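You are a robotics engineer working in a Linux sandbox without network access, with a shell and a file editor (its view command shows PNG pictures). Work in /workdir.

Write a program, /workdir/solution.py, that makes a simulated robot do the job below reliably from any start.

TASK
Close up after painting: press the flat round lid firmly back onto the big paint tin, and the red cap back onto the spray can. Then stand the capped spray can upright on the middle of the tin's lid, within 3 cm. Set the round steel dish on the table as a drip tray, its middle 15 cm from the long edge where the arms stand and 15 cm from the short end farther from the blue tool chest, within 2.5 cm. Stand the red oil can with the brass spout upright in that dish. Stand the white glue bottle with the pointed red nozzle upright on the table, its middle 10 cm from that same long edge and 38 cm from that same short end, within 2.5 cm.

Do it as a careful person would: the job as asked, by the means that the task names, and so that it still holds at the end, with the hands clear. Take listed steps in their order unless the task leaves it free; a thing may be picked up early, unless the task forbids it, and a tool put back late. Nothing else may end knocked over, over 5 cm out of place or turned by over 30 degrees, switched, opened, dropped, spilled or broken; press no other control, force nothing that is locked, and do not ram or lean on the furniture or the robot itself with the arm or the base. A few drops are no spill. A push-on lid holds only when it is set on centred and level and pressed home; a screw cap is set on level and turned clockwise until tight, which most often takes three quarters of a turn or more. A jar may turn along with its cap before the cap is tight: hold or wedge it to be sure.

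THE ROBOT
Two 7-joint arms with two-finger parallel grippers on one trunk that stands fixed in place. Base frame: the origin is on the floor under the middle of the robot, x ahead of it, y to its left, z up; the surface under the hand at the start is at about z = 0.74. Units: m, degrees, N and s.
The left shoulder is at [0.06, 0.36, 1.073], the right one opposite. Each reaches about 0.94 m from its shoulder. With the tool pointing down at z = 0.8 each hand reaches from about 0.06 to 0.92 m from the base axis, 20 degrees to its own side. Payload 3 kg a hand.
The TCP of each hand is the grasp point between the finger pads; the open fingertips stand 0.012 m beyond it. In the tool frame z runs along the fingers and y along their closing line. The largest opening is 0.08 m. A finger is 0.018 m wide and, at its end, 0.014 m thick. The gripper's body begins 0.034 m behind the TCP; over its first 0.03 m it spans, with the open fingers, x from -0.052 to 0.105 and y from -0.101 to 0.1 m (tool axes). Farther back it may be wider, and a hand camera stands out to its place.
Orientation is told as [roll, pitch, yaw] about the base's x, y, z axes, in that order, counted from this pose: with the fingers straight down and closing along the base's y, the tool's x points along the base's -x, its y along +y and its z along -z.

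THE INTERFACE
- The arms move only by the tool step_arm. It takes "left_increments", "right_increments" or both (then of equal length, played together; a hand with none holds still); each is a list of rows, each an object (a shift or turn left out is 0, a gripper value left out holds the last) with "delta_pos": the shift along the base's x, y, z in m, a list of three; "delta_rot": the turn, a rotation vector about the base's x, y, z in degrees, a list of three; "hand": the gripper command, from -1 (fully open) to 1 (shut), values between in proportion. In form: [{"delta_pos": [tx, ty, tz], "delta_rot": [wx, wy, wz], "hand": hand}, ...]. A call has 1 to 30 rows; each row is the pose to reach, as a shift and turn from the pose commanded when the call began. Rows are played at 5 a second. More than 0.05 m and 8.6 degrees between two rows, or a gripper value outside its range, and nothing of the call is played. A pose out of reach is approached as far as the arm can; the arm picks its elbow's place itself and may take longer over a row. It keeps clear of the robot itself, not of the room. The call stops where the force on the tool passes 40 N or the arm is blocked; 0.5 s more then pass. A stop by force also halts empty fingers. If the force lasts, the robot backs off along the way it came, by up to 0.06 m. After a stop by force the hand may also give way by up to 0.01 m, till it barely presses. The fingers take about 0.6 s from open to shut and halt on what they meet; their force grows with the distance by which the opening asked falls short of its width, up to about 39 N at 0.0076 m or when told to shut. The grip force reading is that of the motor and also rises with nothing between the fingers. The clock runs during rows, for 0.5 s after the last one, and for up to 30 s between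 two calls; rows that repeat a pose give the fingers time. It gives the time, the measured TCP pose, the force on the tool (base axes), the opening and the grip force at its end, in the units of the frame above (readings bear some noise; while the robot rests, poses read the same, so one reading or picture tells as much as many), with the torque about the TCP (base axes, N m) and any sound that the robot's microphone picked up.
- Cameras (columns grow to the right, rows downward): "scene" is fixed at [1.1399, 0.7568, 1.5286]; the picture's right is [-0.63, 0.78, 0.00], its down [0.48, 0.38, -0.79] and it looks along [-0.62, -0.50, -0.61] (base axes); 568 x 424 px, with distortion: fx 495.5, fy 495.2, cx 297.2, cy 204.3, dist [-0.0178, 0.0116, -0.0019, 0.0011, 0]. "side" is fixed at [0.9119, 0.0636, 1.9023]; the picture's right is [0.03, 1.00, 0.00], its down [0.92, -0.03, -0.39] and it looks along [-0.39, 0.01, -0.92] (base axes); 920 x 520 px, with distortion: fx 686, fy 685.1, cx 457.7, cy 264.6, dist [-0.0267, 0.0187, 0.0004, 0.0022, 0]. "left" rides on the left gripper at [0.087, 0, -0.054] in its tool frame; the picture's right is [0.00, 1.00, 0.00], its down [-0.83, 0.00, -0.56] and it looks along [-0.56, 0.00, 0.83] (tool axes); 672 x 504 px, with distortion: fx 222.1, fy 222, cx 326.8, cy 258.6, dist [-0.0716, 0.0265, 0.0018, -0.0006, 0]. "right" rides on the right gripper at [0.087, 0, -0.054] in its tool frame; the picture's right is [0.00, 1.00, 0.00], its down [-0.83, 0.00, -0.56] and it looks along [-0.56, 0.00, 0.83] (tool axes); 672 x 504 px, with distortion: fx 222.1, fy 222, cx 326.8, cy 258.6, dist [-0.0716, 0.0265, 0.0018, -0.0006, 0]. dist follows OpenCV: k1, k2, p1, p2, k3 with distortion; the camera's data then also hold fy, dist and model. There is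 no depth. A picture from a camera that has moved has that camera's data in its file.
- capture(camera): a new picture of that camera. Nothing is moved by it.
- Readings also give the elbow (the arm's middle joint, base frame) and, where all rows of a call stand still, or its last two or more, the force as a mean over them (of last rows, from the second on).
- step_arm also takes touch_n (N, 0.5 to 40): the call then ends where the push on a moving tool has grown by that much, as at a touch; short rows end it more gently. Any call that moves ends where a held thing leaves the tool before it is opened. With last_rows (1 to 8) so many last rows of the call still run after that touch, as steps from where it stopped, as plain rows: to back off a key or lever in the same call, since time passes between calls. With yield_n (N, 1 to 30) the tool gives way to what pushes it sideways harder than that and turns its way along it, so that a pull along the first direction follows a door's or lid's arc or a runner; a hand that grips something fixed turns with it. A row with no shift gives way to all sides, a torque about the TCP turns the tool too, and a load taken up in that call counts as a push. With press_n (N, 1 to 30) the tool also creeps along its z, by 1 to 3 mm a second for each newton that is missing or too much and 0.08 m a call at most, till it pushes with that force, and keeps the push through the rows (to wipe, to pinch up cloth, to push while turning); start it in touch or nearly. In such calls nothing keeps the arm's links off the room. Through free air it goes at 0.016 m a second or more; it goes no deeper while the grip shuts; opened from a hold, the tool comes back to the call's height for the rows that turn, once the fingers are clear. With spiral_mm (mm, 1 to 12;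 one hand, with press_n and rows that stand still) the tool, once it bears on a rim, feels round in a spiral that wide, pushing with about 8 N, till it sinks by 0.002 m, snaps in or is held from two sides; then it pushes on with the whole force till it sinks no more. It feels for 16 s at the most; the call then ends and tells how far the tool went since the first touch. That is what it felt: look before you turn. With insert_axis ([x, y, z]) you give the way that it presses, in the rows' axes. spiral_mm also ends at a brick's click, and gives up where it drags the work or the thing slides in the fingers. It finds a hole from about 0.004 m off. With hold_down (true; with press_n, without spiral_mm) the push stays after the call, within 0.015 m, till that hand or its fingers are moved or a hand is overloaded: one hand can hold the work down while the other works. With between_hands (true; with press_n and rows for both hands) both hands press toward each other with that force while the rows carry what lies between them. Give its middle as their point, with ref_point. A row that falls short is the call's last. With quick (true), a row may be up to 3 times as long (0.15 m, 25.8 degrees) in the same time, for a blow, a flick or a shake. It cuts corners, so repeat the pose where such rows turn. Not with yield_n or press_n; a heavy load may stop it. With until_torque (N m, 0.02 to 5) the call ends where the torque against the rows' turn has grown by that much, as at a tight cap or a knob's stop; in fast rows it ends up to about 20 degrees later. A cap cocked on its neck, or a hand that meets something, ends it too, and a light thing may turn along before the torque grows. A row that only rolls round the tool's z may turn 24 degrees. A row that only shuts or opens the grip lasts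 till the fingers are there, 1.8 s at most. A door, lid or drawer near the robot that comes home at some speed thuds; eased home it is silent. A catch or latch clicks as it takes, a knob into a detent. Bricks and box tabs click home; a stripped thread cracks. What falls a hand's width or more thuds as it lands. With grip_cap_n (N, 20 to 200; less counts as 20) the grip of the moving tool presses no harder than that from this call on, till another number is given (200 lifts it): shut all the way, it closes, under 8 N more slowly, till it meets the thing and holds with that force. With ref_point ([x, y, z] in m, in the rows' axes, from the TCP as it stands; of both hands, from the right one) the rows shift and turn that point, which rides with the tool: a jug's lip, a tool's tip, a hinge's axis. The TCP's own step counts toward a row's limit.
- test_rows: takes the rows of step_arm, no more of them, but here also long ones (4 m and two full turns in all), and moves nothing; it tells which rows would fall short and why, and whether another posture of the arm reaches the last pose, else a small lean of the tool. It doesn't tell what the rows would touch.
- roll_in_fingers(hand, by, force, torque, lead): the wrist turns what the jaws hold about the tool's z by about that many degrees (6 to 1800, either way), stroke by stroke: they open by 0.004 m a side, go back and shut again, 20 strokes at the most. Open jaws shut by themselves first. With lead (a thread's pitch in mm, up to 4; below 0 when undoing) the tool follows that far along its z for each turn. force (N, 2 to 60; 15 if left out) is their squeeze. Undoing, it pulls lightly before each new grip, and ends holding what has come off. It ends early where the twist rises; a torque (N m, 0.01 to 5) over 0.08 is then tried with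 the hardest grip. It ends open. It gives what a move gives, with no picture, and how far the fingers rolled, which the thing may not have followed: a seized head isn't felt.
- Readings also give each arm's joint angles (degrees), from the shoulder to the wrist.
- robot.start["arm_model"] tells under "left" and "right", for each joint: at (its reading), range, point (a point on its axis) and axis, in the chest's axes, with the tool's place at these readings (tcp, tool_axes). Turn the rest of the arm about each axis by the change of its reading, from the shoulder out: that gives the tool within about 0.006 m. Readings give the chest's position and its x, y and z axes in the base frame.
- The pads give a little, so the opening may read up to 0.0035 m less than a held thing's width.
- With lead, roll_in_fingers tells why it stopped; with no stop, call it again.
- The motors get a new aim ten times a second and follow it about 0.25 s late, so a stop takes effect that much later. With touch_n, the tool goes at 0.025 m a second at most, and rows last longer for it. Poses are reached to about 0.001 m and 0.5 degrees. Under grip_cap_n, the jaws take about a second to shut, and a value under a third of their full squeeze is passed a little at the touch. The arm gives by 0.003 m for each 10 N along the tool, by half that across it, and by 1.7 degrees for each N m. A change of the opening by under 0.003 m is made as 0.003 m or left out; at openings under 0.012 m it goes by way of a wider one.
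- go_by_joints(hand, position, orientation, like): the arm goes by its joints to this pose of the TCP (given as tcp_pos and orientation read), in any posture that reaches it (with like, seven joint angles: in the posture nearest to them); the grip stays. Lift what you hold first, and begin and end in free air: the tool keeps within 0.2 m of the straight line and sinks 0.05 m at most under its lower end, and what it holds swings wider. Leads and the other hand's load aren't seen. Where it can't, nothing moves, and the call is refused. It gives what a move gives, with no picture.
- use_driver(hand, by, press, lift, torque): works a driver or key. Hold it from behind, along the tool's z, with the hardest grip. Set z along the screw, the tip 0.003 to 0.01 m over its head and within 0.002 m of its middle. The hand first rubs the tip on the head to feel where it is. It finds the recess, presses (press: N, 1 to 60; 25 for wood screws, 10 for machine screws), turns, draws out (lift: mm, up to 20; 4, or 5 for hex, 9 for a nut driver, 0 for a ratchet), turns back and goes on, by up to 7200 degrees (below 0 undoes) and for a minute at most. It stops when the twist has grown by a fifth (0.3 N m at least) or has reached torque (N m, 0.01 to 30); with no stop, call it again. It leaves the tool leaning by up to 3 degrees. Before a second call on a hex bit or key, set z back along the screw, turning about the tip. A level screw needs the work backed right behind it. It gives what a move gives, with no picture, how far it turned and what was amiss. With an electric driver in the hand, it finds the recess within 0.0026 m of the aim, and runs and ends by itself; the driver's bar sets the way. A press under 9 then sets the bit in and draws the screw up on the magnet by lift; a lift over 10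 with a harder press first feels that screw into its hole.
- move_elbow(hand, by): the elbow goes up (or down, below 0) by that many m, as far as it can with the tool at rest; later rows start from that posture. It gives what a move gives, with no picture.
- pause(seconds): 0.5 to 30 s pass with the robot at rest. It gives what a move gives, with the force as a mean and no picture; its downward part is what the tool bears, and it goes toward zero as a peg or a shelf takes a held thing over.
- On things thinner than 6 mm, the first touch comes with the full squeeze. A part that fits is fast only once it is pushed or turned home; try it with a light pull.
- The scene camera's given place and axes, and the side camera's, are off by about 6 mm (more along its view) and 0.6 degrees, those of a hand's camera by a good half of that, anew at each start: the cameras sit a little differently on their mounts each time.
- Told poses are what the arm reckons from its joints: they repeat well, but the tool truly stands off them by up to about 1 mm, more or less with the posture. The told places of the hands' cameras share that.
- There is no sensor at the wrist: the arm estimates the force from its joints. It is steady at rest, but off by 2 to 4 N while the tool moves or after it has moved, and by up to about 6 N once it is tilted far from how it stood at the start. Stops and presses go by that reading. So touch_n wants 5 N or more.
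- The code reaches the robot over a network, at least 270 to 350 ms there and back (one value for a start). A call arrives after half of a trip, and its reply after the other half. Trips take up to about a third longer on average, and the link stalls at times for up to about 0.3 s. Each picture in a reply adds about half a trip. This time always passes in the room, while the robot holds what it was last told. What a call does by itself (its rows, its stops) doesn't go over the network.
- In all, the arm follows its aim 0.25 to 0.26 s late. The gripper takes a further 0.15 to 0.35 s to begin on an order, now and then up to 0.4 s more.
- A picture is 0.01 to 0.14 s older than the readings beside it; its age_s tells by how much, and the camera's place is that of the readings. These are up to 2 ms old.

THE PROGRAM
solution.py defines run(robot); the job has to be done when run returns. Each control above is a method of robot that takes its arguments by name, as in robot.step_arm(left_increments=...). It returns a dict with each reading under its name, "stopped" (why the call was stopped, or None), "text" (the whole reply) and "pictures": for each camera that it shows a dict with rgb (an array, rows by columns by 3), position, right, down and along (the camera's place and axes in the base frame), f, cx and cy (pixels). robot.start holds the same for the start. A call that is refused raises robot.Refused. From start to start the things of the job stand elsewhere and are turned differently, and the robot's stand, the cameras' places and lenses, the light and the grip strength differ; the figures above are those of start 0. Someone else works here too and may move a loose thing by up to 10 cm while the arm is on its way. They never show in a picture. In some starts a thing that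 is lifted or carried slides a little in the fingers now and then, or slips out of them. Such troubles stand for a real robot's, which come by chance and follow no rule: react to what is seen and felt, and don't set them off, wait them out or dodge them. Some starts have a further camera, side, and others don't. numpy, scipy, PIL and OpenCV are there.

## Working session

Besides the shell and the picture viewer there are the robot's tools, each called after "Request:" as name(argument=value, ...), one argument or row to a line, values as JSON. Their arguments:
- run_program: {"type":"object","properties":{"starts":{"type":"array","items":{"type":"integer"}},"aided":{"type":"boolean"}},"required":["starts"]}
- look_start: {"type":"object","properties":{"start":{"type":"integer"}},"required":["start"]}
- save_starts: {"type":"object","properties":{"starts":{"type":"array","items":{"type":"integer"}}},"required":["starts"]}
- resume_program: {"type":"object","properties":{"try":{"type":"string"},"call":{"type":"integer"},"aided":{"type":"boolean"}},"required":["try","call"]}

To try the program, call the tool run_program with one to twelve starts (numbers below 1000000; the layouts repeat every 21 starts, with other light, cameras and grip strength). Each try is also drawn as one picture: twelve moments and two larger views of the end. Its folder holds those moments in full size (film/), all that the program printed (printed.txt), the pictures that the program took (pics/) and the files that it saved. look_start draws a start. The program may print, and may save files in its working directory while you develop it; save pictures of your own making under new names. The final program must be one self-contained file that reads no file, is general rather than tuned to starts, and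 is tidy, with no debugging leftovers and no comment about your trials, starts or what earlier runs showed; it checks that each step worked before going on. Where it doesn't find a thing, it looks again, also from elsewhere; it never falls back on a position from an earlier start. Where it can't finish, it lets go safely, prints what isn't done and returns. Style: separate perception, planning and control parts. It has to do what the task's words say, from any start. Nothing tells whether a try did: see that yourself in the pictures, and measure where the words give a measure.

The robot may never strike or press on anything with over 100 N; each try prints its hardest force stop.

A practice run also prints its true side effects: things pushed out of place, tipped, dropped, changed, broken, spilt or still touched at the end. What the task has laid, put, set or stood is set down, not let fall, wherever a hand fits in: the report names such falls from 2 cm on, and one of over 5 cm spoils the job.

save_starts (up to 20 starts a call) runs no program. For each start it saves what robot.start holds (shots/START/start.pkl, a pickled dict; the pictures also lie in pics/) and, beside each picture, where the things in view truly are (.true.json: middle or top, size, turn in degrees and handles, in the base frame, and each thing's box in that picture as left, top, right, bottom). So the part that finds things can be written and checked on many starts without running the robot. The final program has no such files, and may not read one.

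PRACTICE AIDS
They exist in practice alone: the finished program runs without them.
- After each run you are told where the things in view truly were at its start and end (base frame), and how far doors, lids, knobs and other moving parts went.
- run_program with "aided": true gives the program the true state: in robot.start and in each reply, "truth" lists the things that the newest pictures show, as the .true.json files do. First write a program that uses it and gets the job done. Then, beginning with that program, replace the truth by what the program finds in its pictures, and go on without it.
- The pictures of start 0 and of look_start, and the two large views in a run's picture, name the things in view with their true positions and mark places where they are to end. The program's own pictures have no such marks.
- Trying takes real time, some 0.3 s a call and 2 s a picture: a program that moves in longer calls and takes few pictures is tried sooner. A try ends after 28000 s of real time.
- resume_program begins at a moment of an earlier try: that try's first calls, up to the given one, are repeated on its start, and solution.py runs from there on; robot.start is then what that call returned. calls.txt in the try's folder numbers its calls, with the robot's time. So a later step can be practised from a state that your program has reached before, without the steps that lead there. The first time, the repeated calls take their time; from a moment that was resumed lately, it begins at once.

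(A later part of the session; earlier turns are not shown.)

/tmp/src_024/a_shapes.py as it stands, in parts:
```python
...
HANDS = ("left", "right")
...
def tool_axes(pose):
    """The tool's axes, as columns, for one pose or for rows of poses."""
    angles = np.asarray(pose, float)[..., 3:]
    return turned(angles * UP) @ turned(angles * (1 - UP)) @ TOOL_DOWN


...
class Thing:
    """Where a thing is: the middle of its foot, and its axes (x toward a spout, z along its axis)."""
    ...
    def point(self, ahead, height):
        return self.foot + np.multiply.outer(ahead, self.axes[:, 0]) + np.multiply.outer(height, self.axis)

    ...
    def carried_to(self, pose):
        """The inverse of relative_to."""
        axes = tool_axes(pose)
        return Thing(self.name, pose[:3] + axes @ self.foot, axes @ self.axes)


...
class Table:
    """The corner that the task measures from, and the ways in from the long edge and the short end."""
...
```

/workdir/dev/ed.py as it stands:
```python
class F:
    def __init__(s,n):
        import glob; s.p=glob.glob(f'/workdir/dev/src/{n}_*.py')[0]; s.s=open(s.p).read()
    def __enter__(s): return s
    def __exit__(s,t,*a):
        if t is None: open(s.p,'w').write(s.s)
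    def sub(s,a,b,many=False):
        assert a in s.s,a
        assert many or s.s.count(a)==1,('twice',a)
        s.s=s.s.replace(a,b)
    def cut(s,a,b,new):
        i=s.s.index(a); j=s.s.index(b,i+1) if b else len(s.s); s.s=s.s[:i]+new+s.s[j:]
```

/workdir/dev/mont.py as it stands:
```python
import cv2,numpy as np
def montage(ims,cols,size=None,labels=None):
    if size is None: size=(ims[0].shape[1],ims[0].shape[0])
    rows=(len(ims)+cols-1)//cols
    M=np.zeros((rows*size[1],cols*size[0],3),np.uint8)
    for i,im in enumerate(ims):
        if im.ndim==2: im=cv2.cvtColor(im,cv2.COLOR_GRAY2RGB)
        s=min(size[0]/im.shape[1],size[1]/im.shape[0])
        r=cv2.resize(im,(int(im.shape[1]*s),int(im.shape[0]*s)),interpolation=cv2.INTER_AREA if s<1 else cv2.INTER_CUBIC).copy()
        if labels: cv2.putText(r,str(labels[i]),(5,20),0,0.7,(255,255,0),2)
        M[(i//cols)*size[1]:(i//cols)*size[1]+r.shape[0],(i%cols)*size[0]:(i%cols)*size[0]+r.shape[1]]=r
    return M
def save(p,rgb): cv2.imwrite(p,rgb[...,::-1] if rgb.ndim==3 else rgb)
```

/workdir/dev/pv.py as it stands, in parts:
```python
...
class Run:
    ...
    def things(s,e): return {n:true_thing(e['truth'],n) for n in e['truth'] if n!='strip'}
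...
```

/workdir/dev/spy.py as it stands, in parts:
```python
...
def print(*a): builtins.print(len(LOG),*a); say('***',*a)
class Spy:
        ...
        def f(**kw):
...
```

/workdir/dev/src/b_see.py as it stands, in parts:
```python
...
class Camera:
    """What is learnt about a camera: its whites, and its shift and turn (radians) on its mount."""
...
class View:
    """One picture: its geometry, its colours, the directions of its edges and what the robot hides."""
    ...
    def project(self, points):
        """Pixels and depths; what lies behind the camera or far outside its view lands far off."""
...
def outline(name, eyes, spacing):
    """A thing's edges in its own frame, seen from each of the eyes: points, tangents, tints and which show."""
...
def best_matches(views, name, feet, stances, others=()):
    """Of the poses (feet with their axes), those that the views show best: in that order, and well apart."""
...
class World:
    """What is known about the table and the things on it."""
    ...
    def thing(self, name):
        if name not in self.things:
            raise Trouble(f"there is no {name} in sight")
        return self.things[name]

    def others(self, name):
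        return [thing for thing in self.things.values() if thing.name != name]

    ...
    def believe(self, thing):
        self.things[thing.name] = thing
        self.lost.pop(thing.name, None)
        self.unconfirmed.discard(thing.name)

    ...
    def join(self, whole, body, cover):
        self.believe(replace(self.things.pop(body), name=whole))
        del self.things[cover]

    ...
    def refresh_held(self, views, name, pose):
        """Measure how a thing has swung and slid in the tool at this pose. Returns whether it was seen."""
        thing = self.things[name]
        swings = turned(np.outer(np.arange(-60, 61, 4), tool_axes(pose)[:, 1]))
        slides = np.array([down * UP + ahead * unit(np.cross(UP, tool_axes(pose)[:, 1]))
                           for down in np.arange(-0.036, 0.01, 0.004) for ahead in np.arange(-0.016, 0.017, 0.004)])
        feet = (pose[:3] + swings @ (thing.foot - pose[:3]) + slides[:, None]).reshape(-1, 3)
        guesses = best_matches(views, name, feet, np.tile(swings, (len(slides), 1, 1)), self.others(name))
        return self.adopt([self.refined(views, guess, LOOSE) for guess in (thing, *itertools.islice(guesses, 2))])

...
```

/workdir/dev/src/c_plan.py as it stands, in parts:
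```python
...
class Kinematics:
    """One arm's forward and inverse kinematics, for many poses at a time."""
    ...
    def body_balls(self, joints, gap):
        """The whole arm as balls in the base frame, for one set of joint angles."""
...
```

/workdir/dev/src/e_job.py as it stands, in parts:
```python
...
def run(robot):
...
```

Request:
run_program(
  starts=[52,53,54,55,56,57,58,59,60,61,62,63],
)

```text
start 52: the program ran to its end; ended at 366 s after 189 calls; force stops 0; side effects: none; picture: runs/027_start52/film.png
truly, at the start (base frame, m): paint tin middle [0.781, 0.405, 0.818], turned 110.0 degrees; spray can middle [0.632, 0.156, 0.829], turned -96.0 degrees; lid middle [0.54, 0.39, 0.742], turned -90.0 degrees; steel parts dish middle [0.654, -0.252, 0.761], turned 1.0 degrees; table front strip top [0.56, 0.22, 0.74], turned -90.0 degrees; oil can middle [0.539, -0.015, 0.833], turned 35.0 degrees; parts dish top [0.654, -0.252, 0.754], turned 1.0 degrees; glue bottle middle [0.769, 0.216, 0.827], turned 78.0 degrees; lid middle [0.55, 0.23, 0.766], turned -90.0 degrees
truly, at the end (base frame, m): paint tin middle [0.781, 0.405, 0.818], turned 110.0 degrees; spray can middle [0.782, 0.405, 0.99], turned -96.0 degrees; lid middle [0.781, 0.405, 0.899], turned -115.0 degrees; steel parts dish middle [0.581, -0.204, 0.761], turned 0.0 degrees; table front strip top [0.56, 0.22, 0.74], turned -90.0 degrees; oil can middle [0.552, -0.214, 0.847], turned 20.0 degrees; glue bottle middle [0.529, 0.026, 0.827], turned -12.0 degrees
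truly, parts that move: wall switch toggle turns from -26 (shut) to 26 (open) degrees: -26 at the start, -26 to -26 on the way, -26 at the end; multimeter dial turns from -60 (shut) to 60 (open) degrees: -60 at the start, -60 to -60 on the way, -60 at the end; chrome tape hook slides from 0 (shut) to 950 (open) mm: -0 at the start, -0 to -0 on the way, -0 at the end

start 53: the program ran to its end; ended at 401 s after 220 calls; force stops 0; side effects: none; picture: runs/027_start53/film.png
truly, at the start (base frame, m): paint tin middle [0.682, 0.387, 0.818], turned 73.0 degrees; spray can middle [0.53, -0.067, 0.829], turned -172.0 degrees; lid middle [0.49, 0.34, 0.742], turned -90.0 degrees; steel parts dish middle [0.468, -0.319, 0.761], turned 61.0 degrees; table front strip top [0.51, 0.17, 0.74], turned -90.0 degrees; oil can middle [0.652, 0.091, 0.833], turned -139.0 degrees; parts dish top [0.468, -0.319, 0.754], turned 61.0 degrees; glue bottle middle [0.829, 0.237, 0.827], turned 58.0 degrees; lid middle [0.5, 0.18, 0.766], turned -90.0 degrees; red test probe middle [0.741, -0.137, 0.773], turned 155.0 degrees; wall switch middle [0.737, -0.121, 0.756], turned -98.0 degrees; red test lead middle [0.77, -0.136, 0.765]; black test lead middle [0.764, -0.133, 0.747]; red lead plug middle [0.756, -0.172, 0.744], turned 146.0 degrees; spare lead with a bare end middle [0.806, -0.119, 0.767]; black lead plug middle [0.82, -0.111, 0.744], turned 80.0 degrees
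truly, at the end (base frame, m): paint tin middle [0.682, 0.387, 0.818], turned 73.0 degrees; spray can middle [0.682, 0.388, 0.988], turned -143.0 degrees; lid middle [0.681, 0.389, 0.897], turned -117.0 degrees; steel parts dish middle [0.533, -0.257, 0.761], turned 60.0 degrees; table front strip top [0.51, 0.17, 0.74], turned -90.0 degrees; oil can middle [0.56, -0.243, 0.847], turned -153.0 degrees; parts dish top [0.533, -0.257, 0.754], turned 60.0 degrees; glue bottle middle [0.482, -0.027, 0.827], turned -17.0 degrees
truly, parts that move: multimeter dial turns from -60 (shut) to 60 (open) degrees: -60 at the start, -60 to -60 on the way, -60 at the end; wall switch toggle turns from -26 (shut) to 26 (open) degrees: -26 at the start, -26 to -26 on the way, -26 at the end
87 Trouble: the cap left the left hand

start 54: the program ran to its end; ended at 398 s after 196 calls; force stops 0; side effects: none; picture: runs/027_start54/film.png
truly, at the start (base frame, m): paint tin middle [0.811, 0.315, 0.818], turned 37.0 degrees; spray can middle [0.464, -0.115, 0.829], turned -162.0 degrees; lid middle [0.54, 0.29, 0.742], turned -90.0 degrees; steel parts dish middle [0.51, -0.292, 0.761], turned 131.0 degrees; table front strip top [0.56, 0.12, 0.74], turned -90.0 degrees; oil can middle [0.604, -0.061, 0.833], turned -67.0 degrees; parts dish top [0.51, -0.292, 0.754], turned 131.0 degrees; glue bottle middle [0.73, 0.073, 0.827], turned -152.0 degrees; lid middle [0.55, 0.13, 0.766], turned -90.0 degrees; red test probe middle [0.791, -0.188, 0.773], turned 155.0 degrees
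truly, at the end (base frame, m): paint tin middle [0.811, 0.315, 0.818], turned 37.0 degrees; spray can middle [0.81, 0.315, 0.99], turned -132.0 degrees; lid middle [0.811, 0.315, 0.899], turned -124.0 degrees; steel parts dish middle [0.583, -0.306, 0.761], turned 129.0 degrees; table front strip top [0.56, 0.12, 0.74], turned -90.0 degrees; oil can middle [0.608, -0.295, 0.847], turned -157.0 degrees; parts dish top [0.583, -0.306, 0.754], turned 129.0 degrees; glue bottle middle [0.533, -0.077, 0.827], turned -151.0 degrees
truly, parts that move: multimeter dial turns from -60 (shut) to 60 (open) degrees: -60 at the start, -60 to -60 on the way, -60 at the end; wall switch toggle turns from -26 (shut) to 26 (open) degrees: -26 at the start, -26 to -26 on the way, -26 at the end

start 55: the program ran to its end; ended at 690 s after 343 calls; force stops 1, the hardest at 40 N; side effects: none; picture: runs/027_start55/film.png
truly, at the start (base frame, m): paint tin middle [0.699, 0.396, 0.818], turned -96.0 degrees; spray can middle [0.596, 0.14, 0.829], turned 63.0 degrees; lid middle [0.49, 0.34, 0.742], turned -90.0 degrees; steel parts dish middle [0.612, -0.306, 0.761], turned 5.0 degrees; table front strip top [0.51, 0.17, 0.74], turned -90.0 degrees; oil can middle [0.468, -0.047, 0.833], turned 39.0 degrees; parts dish top [0.612, -0.306, 0.754], turned 5.0 degrees; glue bottle middle [0.8, 0.226, 0.827], turned -66.0 degrees; lid middle [0.5, 0.18, 0.766], turned -90.0 degrees
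truly, at the end (base frame, m): paint tin middle [0.699, 0.396, 0.818], turned -96.0 degrees; spray can middle [0.699, 0.397, 0.988], turned 63.0 degrees; lid middle [0.697, 0.399, 0.897], turned -115.0 degrees; steel parts dish middle [0.532, -0.255, 0.761], turned 21.0 degrees; table front strip top [0.51, 0.17, 0.74], turned -90.0 degrees; oil can middle [0.504, -0.263, 0.847], turned 16.0 degrees; parts dish top [0.532, -0.255, 0.754], turned 21.0 degrees; glue bottle middle [0.482, -0.024, 0.827], turned 178.0 degrees
truly, parts that move: multimeter dial turns from -60 (shut) to 60 (open) degrees: -60 at the start, -60 to -60 on the way, -60 at the end; wall switch toggle turns from -26 (shut) to 26 (open) degrees: -26 at the start, -26 to -26 on the way, -26 at the end
153 Trouble: the oil left the right hand
180 Trouble: not seen where expected: the oil
235 Trouble: the glue left the left hand
294 Trouble: no hand has room to move the dish

start 56: the program ran to its end; ended at 378 s after 195 calls; force stops 0; side effects: none; picture: runs/027_start56/film.png
truly, at the start (base frame, m): paint tin middle [0.682, 0.358, 0.818], turned 13.0 degrees; spray can middle [0.433, 0.017, 0.829], turned -162.0 degrees; lid middle [0.49, 0.34, 0.742], turned -90.0 degrees; steel parts dish middle [0.575, -0.313, 0.761], turned 90.0 degrees; table front strip top [0.51, 0.17, 0.74], turned -90.0 degrees; oil can middle [0.562, -0.008, 0.833], turned 96.0 degrees; parts dish top [0.575, -0.313, 0.754], turned 90.0 degrees; glue bottle middle [0.718, 0.03, 0.827], turned 59.0 degrees; red test probe middle [0.741, -0.138, 0.773], turned 155.0 degrees; lid middle [0.5, 0.18, 0.766], turned -90.0 degrees; wall switch middle [0.737, -0.121, 0.756],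 turned -98.0 degrees; red test lead middle [0.77, -0.137, 0.765]; black test lead middle [0.764, -0.133, 0.747]; red lead plug middle [0.756, -0.172, 0.744], turned 146.0 degrees; spare lead with a bare end middle [0.806, -0.119, 0.767]; black lead plug middle [0.82, -0.111, 0.744], turned 80.0 degrees
truly, at the end (base frame, m): paint tin middle [0.682, 0.358, 0.818], turned 13.0 degrees; spray can middle [0.681, 0.358, 0.988], turned -147.0 degrees; lid middle [0.68, 0.36, 0.897], turned -115.0 degrees; steel parts dish middle [0.532, -0.255, 0.761], turned 92.0 degrees; table front strip top [0.51, 0.17, 0.74], turned -90.0 degrees; oil can middle [0.536, -0.286, 0.847], turned 96.0 degrees; parts dish top [0.532, -0.255, 0.754], turned 92.0 degrees; glue bottle middle [0.482, -0.026, 0.827], turned 89.0 degrees
truly, parts that move: multimeter dial turns from -60 (shut) to 60 (open) degrees: -60 at the start, -60 to -60 on the way, -60 at the end; wall switch toggle turns from -26 (shut) to 26 (open) degrees: -26 at the start, -26 to -26 on the way, -26 at the end; chrome tape hook slides from 0 (shut) to 950 (open) mm: -0 at the start, -0 to -0 on the way, -0 at the end

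start 57: the program ran to its end; ended at 468 s after 232 calls; force stops 0; side effects: none; picture: runs/027_start57/film.png
truly, at the start (base frame, m): paint tin middle [0.721, 0.314, 0.818], turned -20.0 degrees; spray can middle [0.368, -0.151, 0.829], turned -84.0 degrees; lid middle [0.39, 0.29, 0.742], turned -90.0 degrees; steel parts dish middle [0.527, -0.392, 0.761], turned -176.0 degrees; table front strip top [0.41, 0.12, 0.74], turned -90.0 degrees; oil can middle [0.498, -0.086, 0.833], turned 74.0 degrees; parts dish top [0.527, -0.392, 0.754], turned -176.0 degrees; glue bottle middle [0.619, 0.138, 0.827], turned 115.0 degrees; red test probe middle [0.641, -0.188, 0.773], turned 155.0 degrees; lid middle [0.4, 0.13, 0.766], turned -90.0 degrees; wall switch middle [0.637, -0.171, 0.756], turned -98.0 degrees; red test lead middle [0.67, -0.187, 0.765]; spare lead with a bare end middle [0.706, -0.169, 0.767]; black test lead middle [0.664, -0.183, 0.747]; red lead plug middle [0.656, -0.222, 0.744], turned 146.0 degrees
truly, at the end (base frame, m): paint tin middle [0.721, 0.314, 0.818], turned -20.0 degrees; spray can middle [0.722, 0.314, 0.99], turned -54.0 degrees; lid middle [0.721, 0.314, 0.899], turned -125.0 degrees; steel parts dish middle [0.432, -0.306, 0.761], turned -176.0 degrees; table front strip top [0.41, 0.12, 0.74], turned -90.0 degrees; oil can middle [0.424, -0.337, 0.847], turned 74.0 degrees; parts dish top [0.432, -0.306, 0.754], turned -176.0 degrees; glue bottle middle [0.383, -0.074, 0.827], turned 111.0 degrees
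truly, parts that move: multimeter dial turns from -60 (shut) to 60 (open) degrees: -60 at the start, -60 to -60 on the way, -60 at the end; wall switch toggle turns from -26 (shut) to 26 (open) degrees: -26 at the start, -26 to -26 on the way, -26 at the end; large diagonal pliers handle turns from 0 (shut) to 32 (open) degrees: 0 at the start, 0 to 0 on the way, 0 at the end; chrome tape hook slides from 0 (shut) to 950 (open) mm: -0 at the start, -0 to -0 on the way, -0 at the end; chrome tape lock slides from 0 (shut) to 5 (open) mm: 0 at the start, 0 to 0 on the way, 0 at the end
183 Trouble: the glue left the right hand
200 Trouble: the glue left the right hand

start 58: the program ran to its end; ended at 405 s after 198 calls; force stops 0; side effects: none; picture: runs/027_start58/film.png
truly, at the start (base frame, m): paint tin middle [0.6, 0.291, 0.818], turned 119.0 degrees; spray can middle [0.36, -0.028, 0.829], turned -118.0 degrees; lid middle [0.39, 0.29, 0.742], turned -90.0 degrees; steel parts dish middle [0.55, -0.36, 0.761], turned -90.0 degrees; table front strip top [0.41, 0.12, 0.74], turned -90.0 degrees; oil can middle [0.389, -0.161, 0.833], turned 173.0 degrees; parts dish top [0.55, -0.36, 0.754], turned -90.0 degrees; glue bottle middle [0.749, 0.189, 0.827], turned -106.0 degrees; lid middle [0.4, 0.13, 0.766], turned -90.0 degrees; 3 mm hex key middle [0.717, 0.041, 0.757], turned -74.0 degrees; 2.5 mm hex key middle [0.717, 0.035, 0.757], turned -74.0 degrees; 2.2 mm hex key middle [0.717, 0.03, 0.757], turned -74.0 degrees; 6 mm hex key middle [0.728, 0.05, 0.752], turned -74.0 degrees; 2 mm hex key middle [0.717, 0.028, 0.757], turned -74.0 degrees; red test probe middle [0.641, -0.188, 0.773], turned 155.0 degrees; 5 mm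 hex key middle [0.728, 0.041, 0.752], turned -74.0 degrees
truly, at the end (base frame, m): paint tin middle [0.6, 0.291, 0.818], turned 119.0 degrees; spray can middle [0.602, 0.291, 0.99], turned -118.0 degrees; lid middle [0.6, 0.291, 0.899], turned -124.0 degrees; steel parts dish middle [0.432, -0.306, 0.761], turned -92.0 degrees; table front strip top [0.41, 0.12, 0.74], turned -90.0 degrees; oil can middle [0.461, -0.311, 0.847], turned 173.0 degrees; parts dish top [0.432, -0.306, 0.754], turned -92.0 degrees; glue bottle middle [0.383, -0.076, 0.827], turned -61.0 degrees
truly, parts that move: wall switch toggle turns from -26 (shut) to 26 (open) degrees: -26 at the start, -26 to -26 on the way, -26 at the end; multimeter dial turns from -60 (shut) to 60 (open) degrees: -60 at the start, -60 to -60 on the way, -60 at the end; chrome tape hook slides from 0 (shut) to 950 (open) mm: -0 at the start, -0 to -0 on the way, -0 at the end; large diagonal pliers handle turns from 0 (shut) to 32 (open) degrees: 0 at the start, 0 to 0 on the way, 0 at the end; chrome tape lock slides from 0 (shut) to 5 (open) mm: 0 at the start, 0 to 0 on the way, 0 at the end; socket case lid turns from 0 (shut) to 165 (open) degrees: -0 at the start, -0 to -0 on the way, -0 at the end

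start 59: the program ran to its end; ended at 371 s after 194 calls; force stops 0; side effects: none; picture: runs/027_start59/film.png
truly, at the start (base frame, m): paint tin middle [0.876, 0.362, 0.818], turned -99.0 degrees; spray can middle [0.697, 0.149, 0.829], turned 128.0 degrees; lid middle [0.59, 0.34, 0.742], turned -90.0 degrees; steel parts dish middle [0.569, -0.297, 0.761], turned -161.0 degrees; table front strip top [0.61, 0.17, 0.74], turned -90.0 degrees; oil can middle [0.676, -0.041, 0.833], turned -12.0 degrees; parts dish top [0.569, -0.297, 0.754], turned -161.0 degrees; glue bottle middle [0.814, 0.116, 0.827], turned 81.0 degrees; lid middle [0.6, 0.18, 0.766], turned -90.0 degrees; wall switch toggle middle [0.823, -0.114, 0.756], turned to -26.0 degrees (shut -26.0, open 26.0); red test probe middle [0.841, -0.138, 0.773], turned 155.0 degrees; wall switch middle [0.837, -0.121, 0.756], turned -98.0 degrees; red test lead middle [0.87, -0.137, 0.765]; black test lead middle [0.864, -0.133, 0.747]; red lead plug middle [0.856, -0.172, 0.744], turned 146.0 degrees
truly, at the end (base frame, m): paint tin middle [0.876, 0.362, 0.818], turned -99.0 degrees; spray can middle [0.878, 0.36, 0.99], turned 128.0 degrees; lid middle [0.876, 0.362, 0.899], turned -113.0 degrees; steel parts dish middle [0.631, -0.256, 0.761], turned -155.0 degrees; table front strip top [0.61, 0.17, 0.74], turned -90.0 degrees; oil can middle [0.602, -0.257, 0.847], turned 4.0 degrees; glue bottle middle [0.582, -0.027, 0.827], turned 82.0 degrees
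truly, parts that move: wall switch toggle turns from -26 (shut) to 26 (open) degrees: -26 at the start, -26 to -26 on the way, -26 at the end; multimeter dial turns from -60 (shut) to 60 (open) degrees: -60 at the start, -60 to -60 on the way, -60 at the end; chrome tape hook slides from 0 (shut) to 950 (open) mm: -0 at the start, -0 to -0 on the way, -0 at the end

start 60: the program ran to its end; ended at 362 s after 190 calls; force stops 0; side effects: none; picture: runs/027_start60/film.png
truly, at the start (base frame, m): paint tin middle [0.829, 0.269, 0.818], turned -164.0 degrees; spray can middle [0.446, 0.008, 0.829], turned 48.0 degrees; lid middle [0.49, 0.29, 0.742], turned -90.0 degrees; steel parts dish middle [0.57, -0.198, 0.761], turned -161.0 degrees; table front strip top [0.51, 0.12, 0.74], turned -90.0 degrees; oil can middle [0.629, 0.018, 0.833], turned -98.0 degrees; parts dish top [0.57, -0.198, 0.754], turned -161.0 degrees; glue bottle middle [0.693, 0.201, 0.827], turned -103.0 degrees; red test probe middle [0.741, -0.188, 0.773], turned 155.0 degrees; wall switch middle [0.737, -0.171, 0.756], turned -98.0 degrees; red test lead middle [0.77, -0.187, 0.765]; black test lead middle [0.764, -0.183, 0.747]; red lead plug middle [0.756, -0.222, 0.744], turned 146.0 degrees; spare lead with a bare end middle [0.806, -0.169, 0.767]; lid middle [0.5, 0.13, 0.766], turned -90.0 degrees; black lead plug middle [0.82, -0.161, 0.744], turned 80.0 degrees
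truly, at the end (base frame, m): paint tin middle [0.829, 0.269, 0.818], turned -164.0 degrees; spray can middle [0.831, 0.269, 0.99], turned 48.0 degrees; lid middle [0.829, 0.269, 0.899], turned -123.0 degrees; steel parts dish middle [0.532, -0.306, 0.761], turned -156.0 degrees; table front strip top [0.51, 0.12, 0.74], turned -90.0 degrees; oil can middle [0.557, -0.296, 0.847], turned -158.0 degrees; parts dish top [0.532, -0.306, 0.754], turned -156.0 degrees; glue bottle middle [0.482, -0.076, 0.827], turned -103.0 degrees
truly, parts that move: multimeter dial turns from -60 (shut) to 60 (open) degrees: -60 at the start, -60 to -60 on the way, -60 at the end; wall switch toggle turns from -26 (shut) to 26 (open) degrees: -26 at the start, -26 to -26 on the way, -26 at the end; chrome tape hook slides from 0 (shut) to 950 (open) mm: -0 at the start, -0 to -0 on the way, -0 at the end

start 61: the program ran to its end; ended at 367 s after 196 calls; force stops 0; side effects: none; picture: runs/027_start61/film.png
truly, at the start (base frame, m): paint tin middle [0.897, 0.345, 0.818], turned 30.0 degrees; spray can middle [0.555, -0.077, 0.829], turned -58.0 degrees; lid middle [0.59, 0.34, 0.742], turned -90.0 degrees; steel parts dish middle [0.623, -0.331, 0.761], turned 1.0 degrees; table front strip top [0.61, 0.17, 0.74], turned -90.0 degrees; oil can middle [0.717, 0.005, 0.833], turned 99.0 degrees; parts dish top [0.623, -0.331, 0.754], turned 1.0 degrees; glue bottle middle [0.826, 0.145, 0.827], turned -81.0 degrees; lid middle [0.6, 0.18, 0.766], turned -90.0 degrees; red test probe middle [0.841, -0.138, 0.773], turned 155.0 degrees; wall switch middle [0.837, -0.121, 0.756], turned -98.0 degrees; red test lead middle [0.87, -0.137, 0.765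]
truly, at the end (base frame, m): paint tin middle [0.897, 0.345, 0.818], turned 30.0 degrees; spray can middle [0.898, 0.345, 0.99], turned -28.0 degrees; lid middle [0.897, 0.345, 0.899], turned -114.0 degrees; steel parts dish middle [0.632, -0.257, 0.761], turned -1.0 degrees; table front strip top [0.61, 0.17, 0.74], turned -90.0 degrees; oil can middle [0.606, -0.271, 0.847], turned 25.0 degrees; parts dish top [0.632, -0.257, 0.754], turned -1.0 degrees; glue bottle middle [0.583, -0.026, 0.827], turned -81.0 degrees
truly, parts that move: wall switch toggle turns from -26 (shut) to 26 (open) degrees: -26 at the start, -26 to -26 on the way, -26 at the end; multimeter dial turns from -60 (shut) to 60 (open) degrees: -60 at the start, -60 to -60 on the way, -60 at the end

start 62: the program ran to its end; ended at 353 s after 193 calls; force stops 0; side effects: none; picture: runs/027_start62/film.png
truly, at the start (base frame, m): paint tin middle [0.728, 0.386, 0.818], turned -13.0 degrees; spray can middle [0.653, 0.181, 0.829], turned 18.0 degrees; lid middle [0.54, 0.34, 0.742], turned -90.0 degrees; steel parts dish middle [0.552, -0.326, 0.761], turned -131.0 degrees; table front strip top [0.56, 0.17, 0.74], turned -90.0 degrees; oil can middle [0.62, -0.036, 0.833], turned 167.0 degrees; parts dish top [0.552, -0.326, 0.754], turned -131.0 degrees; glue bottle middle [0.894, 0.266, 0.827], turned -141.0 degrees; red test probe middle [0.791, -0.138, 0.773], turned 155.0 degrees; lid middle [0.55, 0.18, 0.766], turned -90.0 degrees; wall switch middle [0.787, -0.121, 0.756], turned -98.0 degrees; red test lead middle [0.82, -0.137, 0.765]; black test lead middle [0.814, -0.133, 0.747]
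truly, at the end (base frame, m): paint tin middle [0.728, 0.386, 0.818], turned -13.0 degrees; spray can middle [0.73, 0.384, 0.99], turned 32.0 degrees; lid middle [0.728, 0.386, 0.899], turned -114.0 degrees; steel parts dish middle [0.583, -0.257, 0.761], turned -129.0 degrees; table front strip top [0.56, 0.17, 0.74], turned -90.0 degrees; oil can middle [0.61, -0.263, 0.847], turned 167.0 degrees; parts dish top [0.583, -0.257, 0.754], turned -129.0 degrees; glue bottle middle [0.532, -0.027, 0.827], turned -171.0 degrees
truly, parts that move: wall switch toggle turns from -26 (shut) to 26 (open) degrees: -26 at the start, -26 to -26 on the way, -26 at the end; multimeter dial turns from -60 (shut) to 60 (open) degrees: -60 at the start, -60 to -60 on the way, -60 at the end; socket case lid turns from 0 (shut) to 165 (open) degrees: -0 at the start, -0 to -0 on the way, -0 at the end

start 63: the program ran to its end; ended at 385 s after 194 calls; force stops 1, the hardest at 42 N; side effects: none; picture: runs/027_start63/film.png
truly, at the start (base frame, m): paint tin middle [0.678, 0.395, 0.818], turned -28.0 degrees; spray can middle [0.437, -0.067, 0.829], turned 138.0 degrees; lid middle [0.49, 0.34, 0.742], turned -90.0 degrees; steel parts dish middle [0.587, -0.3, 0.761], turned -78.0 degrees; table front strip top [0.51, 0.17, 0.74], turned -90.0 degrees; oil can middle [0.584, -0.021, 0.833], turned -123.0 degrees; parts dish top [0.587, -0.3, 0.754], turned -78.0 degrees; glue bottle middle [0.699, 0.244, 0.827], turned -103.0 degrees; lid middle [0.5, 0.18, 0.766], turned -90.0 degrees; red test probe middle [0.741, -0.137, 0.773], turned 155.0 degrees
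truly, at the end (base frame, m): paint tin middle [0.678, 0.395, 0.818], turned -28.0 degrees; spray can middle [0.679, 0.395, 0.99], turned 138.0 degrees; lid middle [0.678, 0.395, 0.899], turned -115.0 degrees; steel parts dish middle [0.533, -0.257, 0.761], turned -77.0 degrees; table front strip top [0.51, 0.17, 0.74], turned -90.0 degrees; oil can middle [0.562, -0.241, 0.847], turned -153.0 degrees; parts dish top [0.533, -0.257, 0.754], turned -77.0 degrees; glue bottle middle [0.483, -0.028, 0.827], turned -77.0 degrees; lid middle [0.679, 0.395, 1.074], turned -90.0 degrees
truly, parts that move: multimeter dial turns from -60 (shut) to 60 (open) degrees: -60 at the start, -60 to -60 on the way, -60 at the end; wall switch toggle turns from -26 (shut) to 26 (open) degrees: -26 at the start, -26 to -26 on the way, -26 at the end; chrome tape hook slides from 0 (shut) to 950 (open) mm: -0 at the start, -0 to -0 on the way, -0 at the end
```

```bash
cd /workdir/dev; grep -v "SIGHT\|go_by\|False" /workdir/runs/027_start55/say.txt | sed -n '22,200p' | cut -c1-150; cat lidlog.py
```

```text
[150 277.9] bring/pick oil True [1.8, 1.82, 1.81, 0.73] [ 0.4899 -0.0297  0.74  ] tilt 0 d [-0.  -0.1  0. ]
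[153 289.3] *** Trouble: the oil left the right hand
[159 295.4] find_lost_things oil True [0.0, 0.45, 0.42, 0.23, 1.68, 2.15, 2.18, 0.05, 0.07, 0.05, 0.07, 0.07, 0.02, 0.11, 0.12, 0.06] [ 0.4854 -0.1466
[163 314.1] bring/pick oil True [2.2, 0.44, 0.27, 0.31] [ 0.4858 -0.1466  0.7781] tilt 91 d [0.4 0.  0.8]
[167 318.5] bring/pick oil True [2.15, 0.46, 0.28, 0.32] [ 0.4857 -0.1464  0.7778] tilt 90 d [-0.1  0.2 -0.3]
[173 332.8] bring dish True [1.2, 1.19, 0.75, 0.95] [ 0.5339 -0.2557  0.74  ] tilt 0 d [ 0.6 -0.4  0. ]
[180 346.7] *** Trouble: not seen where expected: the oil
[198 398.0] find_lost_things oil True [0.21, 0.27, 0.21, 0.12, 1.56, 1.39, 0.42, 0.29, 0.28, 0.24, 0.45, 0.44, 0.35, 0.54, 0.47, 0.38] [ 0.4912 -0.250
[204 429.4] bring/pick oil True [1.85, 0.34, 0.39, 0.3] [ 0.4886 -0.2537  0.7913] tilt 85 d [-2.6 -3.   2.4]
[208 434.0] bring/pick oil True [1.78, 0.35, 0.26, 0.06] [ 0.4885 -0.2543  0.792 ] tilt 85 d [-0.1 -0.6  0.6]
[214 447.2] bring dish True [0.97, 1.27, 0.94, 0.97] [ 0.5206 -0.252   0.74  ] tilt 0 d [-13.3   3.7  -0. ]
[221 459.7] leave oil True [1.09, 1.63, 1.62, 1.16] [ 0.5267 -0.2565  0.754 ] tilt 0 d [ 6.3 -5.7 -0. ]
[228 476.2] bring/pick glue True [1.96, 1.96, 0.69, 1.54] [0.8008 0.2271 0.74  ] tilt 0 d [0.7 0.9 0. ]
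[232 480.7] bring/pick glue True [1.98, 1.94, 0.1, 1.64] [0.8013 0.2277 0.74  ] tilt 0 d [0.5 0.7 0. ]
[235 490.1] *** Trouble: the glue left the left hand
[241 496.4] find_lost_things glue True [0.08, 1.93, 0.38, 0.52, 0.49, 0.46, 0.38] [0.789  0.2168 0.74  ] tilt 0
[247 520.4] bring/pick glue True [1.97, 1.97, 1.55, 0.12] [0.7895 0.2173 0.74  ] tilt 0 d [0.5 0.6 0. ]
[251 524.7] bring/pick glue True [2.02, 2.02, 1.28, 1.27] [0.79   0.2176 0.74  ] tilt 0 d [0.5 0.3 0. ]
[257 537.8] bring glue True [1.57, 1.59, 1.08] [ 0.4813 -0.0258  0.7716] tilt 1 d [-1.5  0.2  1.3]
[264 548.0] leave glue True [1.78, 1.77, 0.77, 0.05] [ 0.4813 -0.0256  0.74  ] tilt 0 d [-2.4  1.3  0. ]
[271 563.5] inspect closed tin True [1.6, 1.58, 1.54, 1.02] [0.6988 0.3964 0.74  ] tilt 0 d [ 0.1 -0.7 -0. ]
[271 563.5] inspect dish True [1.33, 1.34, 0.79, 1.22] [ 0.52   -0.2519  0.74  ] tilt 0 d [-0.5  0.   0. ]
[271 563.5] inspect glue True [1.69, 1.69, 1.69, 0.42] [ 0.4819 -0.0246  0.74  ] tilt 0 d [0.6 1.  0. ]
[271 563.5] inspect capped can True [1.6, 1.6, 0.64, 0.55] [0.6984 0.3967 0.9005] tilt 0 d [ 0.1 -0.1 -0. ]
[271 563.5] inspect oil True [1.44, 1.44, 1.44, 1.25] [ 0.5269 -0.2562  0.754 ] tilt 0 d [ 0.2  0.2 -0. ]
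[277 583.6] bring/pick/make_room/bring/pick oil True [1.57, 1.55, 1.55, 0.39] [ 0.527  -0.2562  0.754 ] tilt 0 d [ 0.1  0.1 -0. ]
[281 588.0] bring/pick/make_room/bring/pick oil True [1.7, 1.7, 1.71, 0.41] [ 0.5268 -0.2567  0.754 ] tilt 0 d [-0.2 -0.6 -0. ]
[287 599.5] bring/pick/make_room/bring oil True [1.64, 1.09, 0.86] [0.6866 0.0241 0.7699] tilt 0 d [0.2 0.3 0.5]
[294 610.7] bring/pick/make_room/leave oil True [1.61, 1.61, 1.62, 0.71] [0.6872 0.0235 0.74  ] tilt 0 d [-0.8 -0.5 -0. ]
[294 610.7] *** Trouble: no hand has room to move the dish
[300 621.6] bring/pick dish True [1.73, 1.73, 1.73, 1.27] [ 0.5207 -0.2515  0.74  ] tilt 0 d [0.6 0.4 0. ]
[304 625.7] bring/pick dish True [1.68, 1.68, 1.68, 1.66] [ 0.521  -0.2519  0.74  ] tilt 0 d [ 0.4 -0.4  0. ]
[310 634.1] bring dish True [1.45, 1.48, 0.92] [ 0.5312 -0.257   0.7705] tilt 2 d [-1.4 -1.5  0.4]
[317 644.5] leave dish True [1.71, 1.71, 1.35, 0.66] [ 0.5326 -0.255   0.74  ] tilt 0 d [-0.6  0.2  0. ]
[321 651.2] bring/pick oil True [1.65, 1.65, 1.66, 0.71] [0.687  0.0234 0.74  ] tilt 0 d [-0.2 -0.1 -0. ]
[325 655.7] bring/pick oil True [1.65, 1.66, 1.66, 0.33] [0.6871 0.0231 0.74  ] tilt 0 d [ 0.1 -0.3 -0. ]
[331 668.3] bring oil True [1.61, 1.03, 1.18] [ 0.5324 -0.2572  0.8093] tilt 0 d [ 0.8 -1.   0.2]
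[331 668.3] bring dish True [1.66, 1.66, 1.65, 0.9] [ 0.5318 -0.2553  0.74  ] tilt 0 d [-0.8 -0.3 -0. ]
[338 681.4] leave oil True [1.47, 1.47, 1.47, 0.22] [ 0.5316 -0.2552  0.754 ] tilt 0 d [-0.9  0.3 -0. ]
[343 688.1] inspect closed tin True [1.6, 1.59, 1.56, 1.0] [0.6988 0.3964 0.74  ] tilt 0 d [-0.  0. -0.]
[343 688.1] inspect dish True [1.36, 1.37, 1.37, 0.83] [ 0.5323 -0.2551  0.74  ] tilt 0 d [0.5 0.1 0. ]
[343 688.1] inspect glue True [1.74, 1.75, 1.72, 1.72] [ 0.4817 -0.0246  0.74  ] tilt 0 d [-0.2 -0.1  0. ]
[343 688.1] inspect capped can True [1.6, 1.6, 0.67, 0.56] [0.6984 0.3967 0.9005] tilt 0 d [ 0.  0. -0.]
[343 688.1] inspect oil True [1.5, 1.5, 0.41, 1.5] [ 0.5312 -0.2553  0.754 ] tilt 0 d [-0.4 -0.1 -0. ]
[343 688.1] end
import pickle,sys,glob,numpy as np
for run in sys.argv[1:]:
  for d in sorted(glob.glob(f'/workdir/runs/{run}')):
    L=pickle.load(open(f'{d}/log.pkl','rb'))['log']; out=[]; last=None
    for e in L:
        t=e['truth'].get('lid'); r=e['rep']
        if not t or t['centre'][2]<0.88 or t['centre'][2]>0.905 or e['name']=='capture' or not any(k in e['tag'] for k in('press_lid','seat_lid')): continue
        h=[l for l in r['text'].splitlines() if l.startswith('heard')]
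        o=np.round(1000*(np.array(t['centre'])-e['truth']['tin']['centre'])).astype(int)
        cur=f"({o[0]},{o[1]},{o[2]})s{1000*np.ptp(t['foot_top_z']):.0f}"
        if cur!=last or h: out.append(f"{e['n']}:{'slide' if 'press_n' in e['kw'] else ''}{cur}F{r['left_ft_force'][2]:.0f}{'SNAP' if h else ''}{'STOP' if 'passed' in (r['stopped'] or '') else ''}")
        last=cur
    print(d.split('/')[-1],*out[:14])
```

View /workdir/runs/027_start55/film.png

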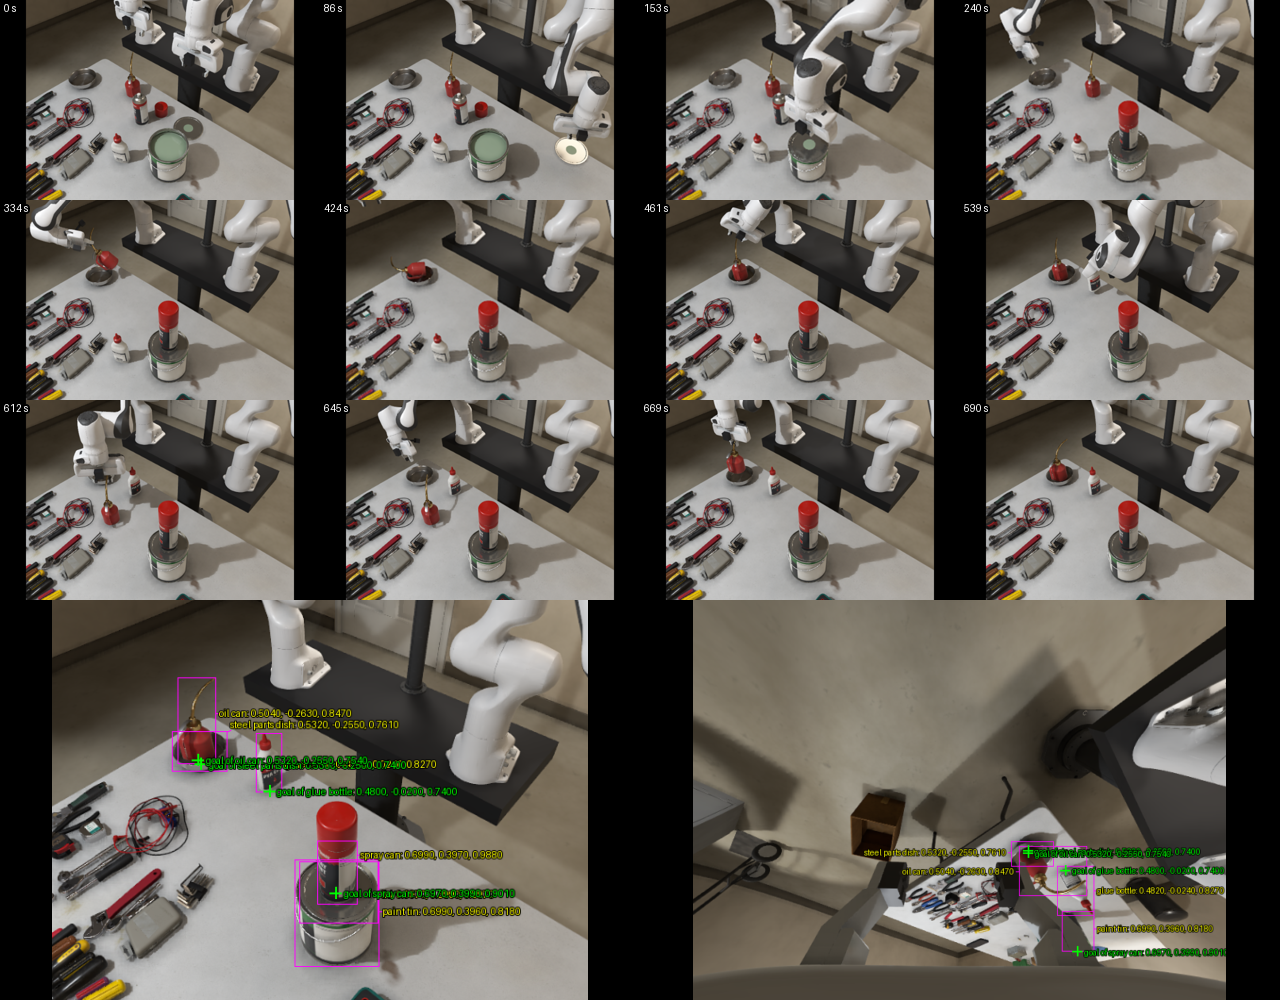

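```bash
cd /workdir/dev; cat ds.py | head -70; cat vw.py; grep "^\[173" /workdir/runs/027_start55/say.txt | cut -c1-160; ls /workdir/runs/027_start55/pics | sed -n '1,8p'
```

```text
import glob,os,pickle,cv2,numpy as np,functools,json
@functools.lru_cache(None)
def run(name):
    d='/workdir/runs/'+name; D=pickle.load(open(d+'/log.pkl','rb'))
    files=sorted(glob.glob(d+'/pics/*.png'),key=lambda f:int(os.path.basename(f).split('_')[0]))
    files=[f for f in files if not os.path.basename(f).startswith('000_')]
    out=[]; rd=D['start']; k=0
    for e in D['log']:
        if 'left_tcp_pos' in e['rep']: rd=e['rep']
        for cam,meta in e['pics'].items():
            assert cam in os.path.basename(files[k]),(files[k],cam)
            out.append(dict(run=name,n=e['n'],tag=e['tag'],cam=cam,file=files[k],meta=meta,readings=rd,truth=e['truth'],fresh=e['fresh'])); k+=1
    return out
def start(name): return pickle.load(open('/workdir/runs/'+name+'/log.pkl','rb'))['start']
def runs(pat='0[1-9]*'): return [os.path.basename(os.path.dirname(f)) for f in sorted(glob.glob(f'/workdir/runs/{pat}/log.pkl'),key=lambda f:(f.split('/')[-2][:3],int(f.split('start')[-1].split('/')[0])))]
def pic(e): return dict(e['meta'],rgb=cv2.imread(e['file'])[:,:,::-1].copy())
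import sys,glob,cv2
from mont import *
# usage: vw.py cols scale files...
cols=int(sys.argv[1]); sc=float(sys.argv[2]); fs=sys.argv[3:]
ims=[cv2.imread(f)[...,::-1] for f in fs]
save('/workdir/dev/v/a.png',montage(ims,cols,(int(ims[0].shape[1]*sc),int(ims[0].shape[0]*sc)),labels=[f.split('/')[-1][:-4] for f in fs]))
[173 332.8] bring oil False [0.23, 0.76, 0.37] [ 0.5338 -0.2561  0.8086] tilt 0 d [0. 0. 0.]
[173 332.8] bring SIGHT {'dish': (1.19, 1.79)}
[173 332.8] bring dish True [1.2, 1.19, 0.75, 0.95] [ 0.5339 -0.2557  0.74  ] tilt 0 d [ 0.6 -0.4  0. ]
000_left.json
000_left.png
000_right.json
000_right.png
000_scene.json
000_scene.png
000_side.json
000_side.png
```

```bash
cd /workdir/dev; cat > replay.py <<'E'
import glob,pickle,numpy as np,ds,cv2,time
exec(''.join(open(f).read() for f in sorted(glob.glob('/workdir/dev/src/*.py'))))
np.set_printoptions(precision=3,suppress=True,linewidth=200)
def moment(run,n):
    """views of the captures ending at call n, world as it was before"""
    D=pickle.load(open(f'/workdir/runs/{run}/log.pkl','rb')); L=D['log']; P={e['n']:e for e in ds.run(run)}
    K={h:Kinematics(D['start'],h) for h in HANDS}; views=[]; k=n; seen=set()
    while k in P and P[k]['cam'] not in seen:
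        e=P[k]; seen.add(e['cam']); rd=e['readings']
        robot=np.vstack([K[h].body_balls(np.radians(rd[h+'_joint angles']),rd[h+'_finger_gap']) for h in HANDS])
        w,o=D['cams'][e['cam']]; v=View(ds.pic(e),Camera(list(w),o),e['cam'] in HANDS,robot); v.rgb=ds.pic(e)['rgb']; v.name=e['cam']; views.insert(0,v); k-=1
    W=World(); W.table=Table(*D['table']); W.clutter=D['clutter'].astype(np.float32); e=L[n-1]
    W.things={a:Thing(a,*b) for a,b in e['belief'].items()}
    return views,W,e,D
def draw(views,things,path='/workdir/dev/v/a.png',half=0.16):
    ims=[]
    for v in views:
        im=v.rgb.copy(); c,d=v.project(things[0].point(0,0.08)[None]); r=int(min(250,half*v.focal[0]/d[0])); s=440/(2*r)
        M=np.array([[s,0,220-s*c[0,0]],[0,s,220-s*c[0,1]]]); im=cv2.warpAffine(im,M,(440,440))
        for t,col in zip(things,((0,255,255),(0,255,0),(255,255,0))):
            p,_,_,seen=(x[0] for x in outline(t.name,((v.eye-t.foot)@t.axes)[None],0.004))
            for q in v.project(t.foot+p[seen]@t.axes.T)[0]: cv2.circle(im,tuple((M@np.r_[q,1]).astype(int).tolist()),1,col,-1)
        ims.append(im)
    cv2.imwrite(path,np.hstack(ims)[...,::-1])
E
python3 - <<'E'
from ed import F
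with F('b') as f:
    f.sub('''        guesses = best_matches(views, name, feet, np.tile(swings, (len(slides), 1, 1)), self.others(name))
''','''        stances = np.tile(swings @ thing.axes, (len(slides), 1, 1))
        guesses = best_matches(views, name, feet, stances, self.others(name))
''')
from replay import *
views,W,e,D=moment('027_start55',173)
load=Thing(*e['load']['right']); pose=e['aim']['right']; t=load.carried_to(pose); W.believe(t); print(pose,load.foot)
_a=World.adopt
def a(s,o,*k): print([round(x[1],2) for x in o]); return _a(s,o,*k)
World.adopt=a
t0=time.time(); print(W.refresh_held(views,'oil',pose),time.time()-t0); n=W.things['oil']; print(n.tilt,n.foot, Rotation.from_matrix(n.axes@t.axes.T).as_rotvec(degrees=True)@tool_axes(pose))
draw(views,[t,n])
E
```

```text
[ 0.525 -0.272  0.968 55.861 45.397  4.219] [-0.108 -0.104  0.055]
[np.float64(0.24), np.float64(0.87), np.float64(0.55)]
False 0.665132999420166
0.0 [ 0.533 -0.255  0.809] [0. 0. 0.]
```

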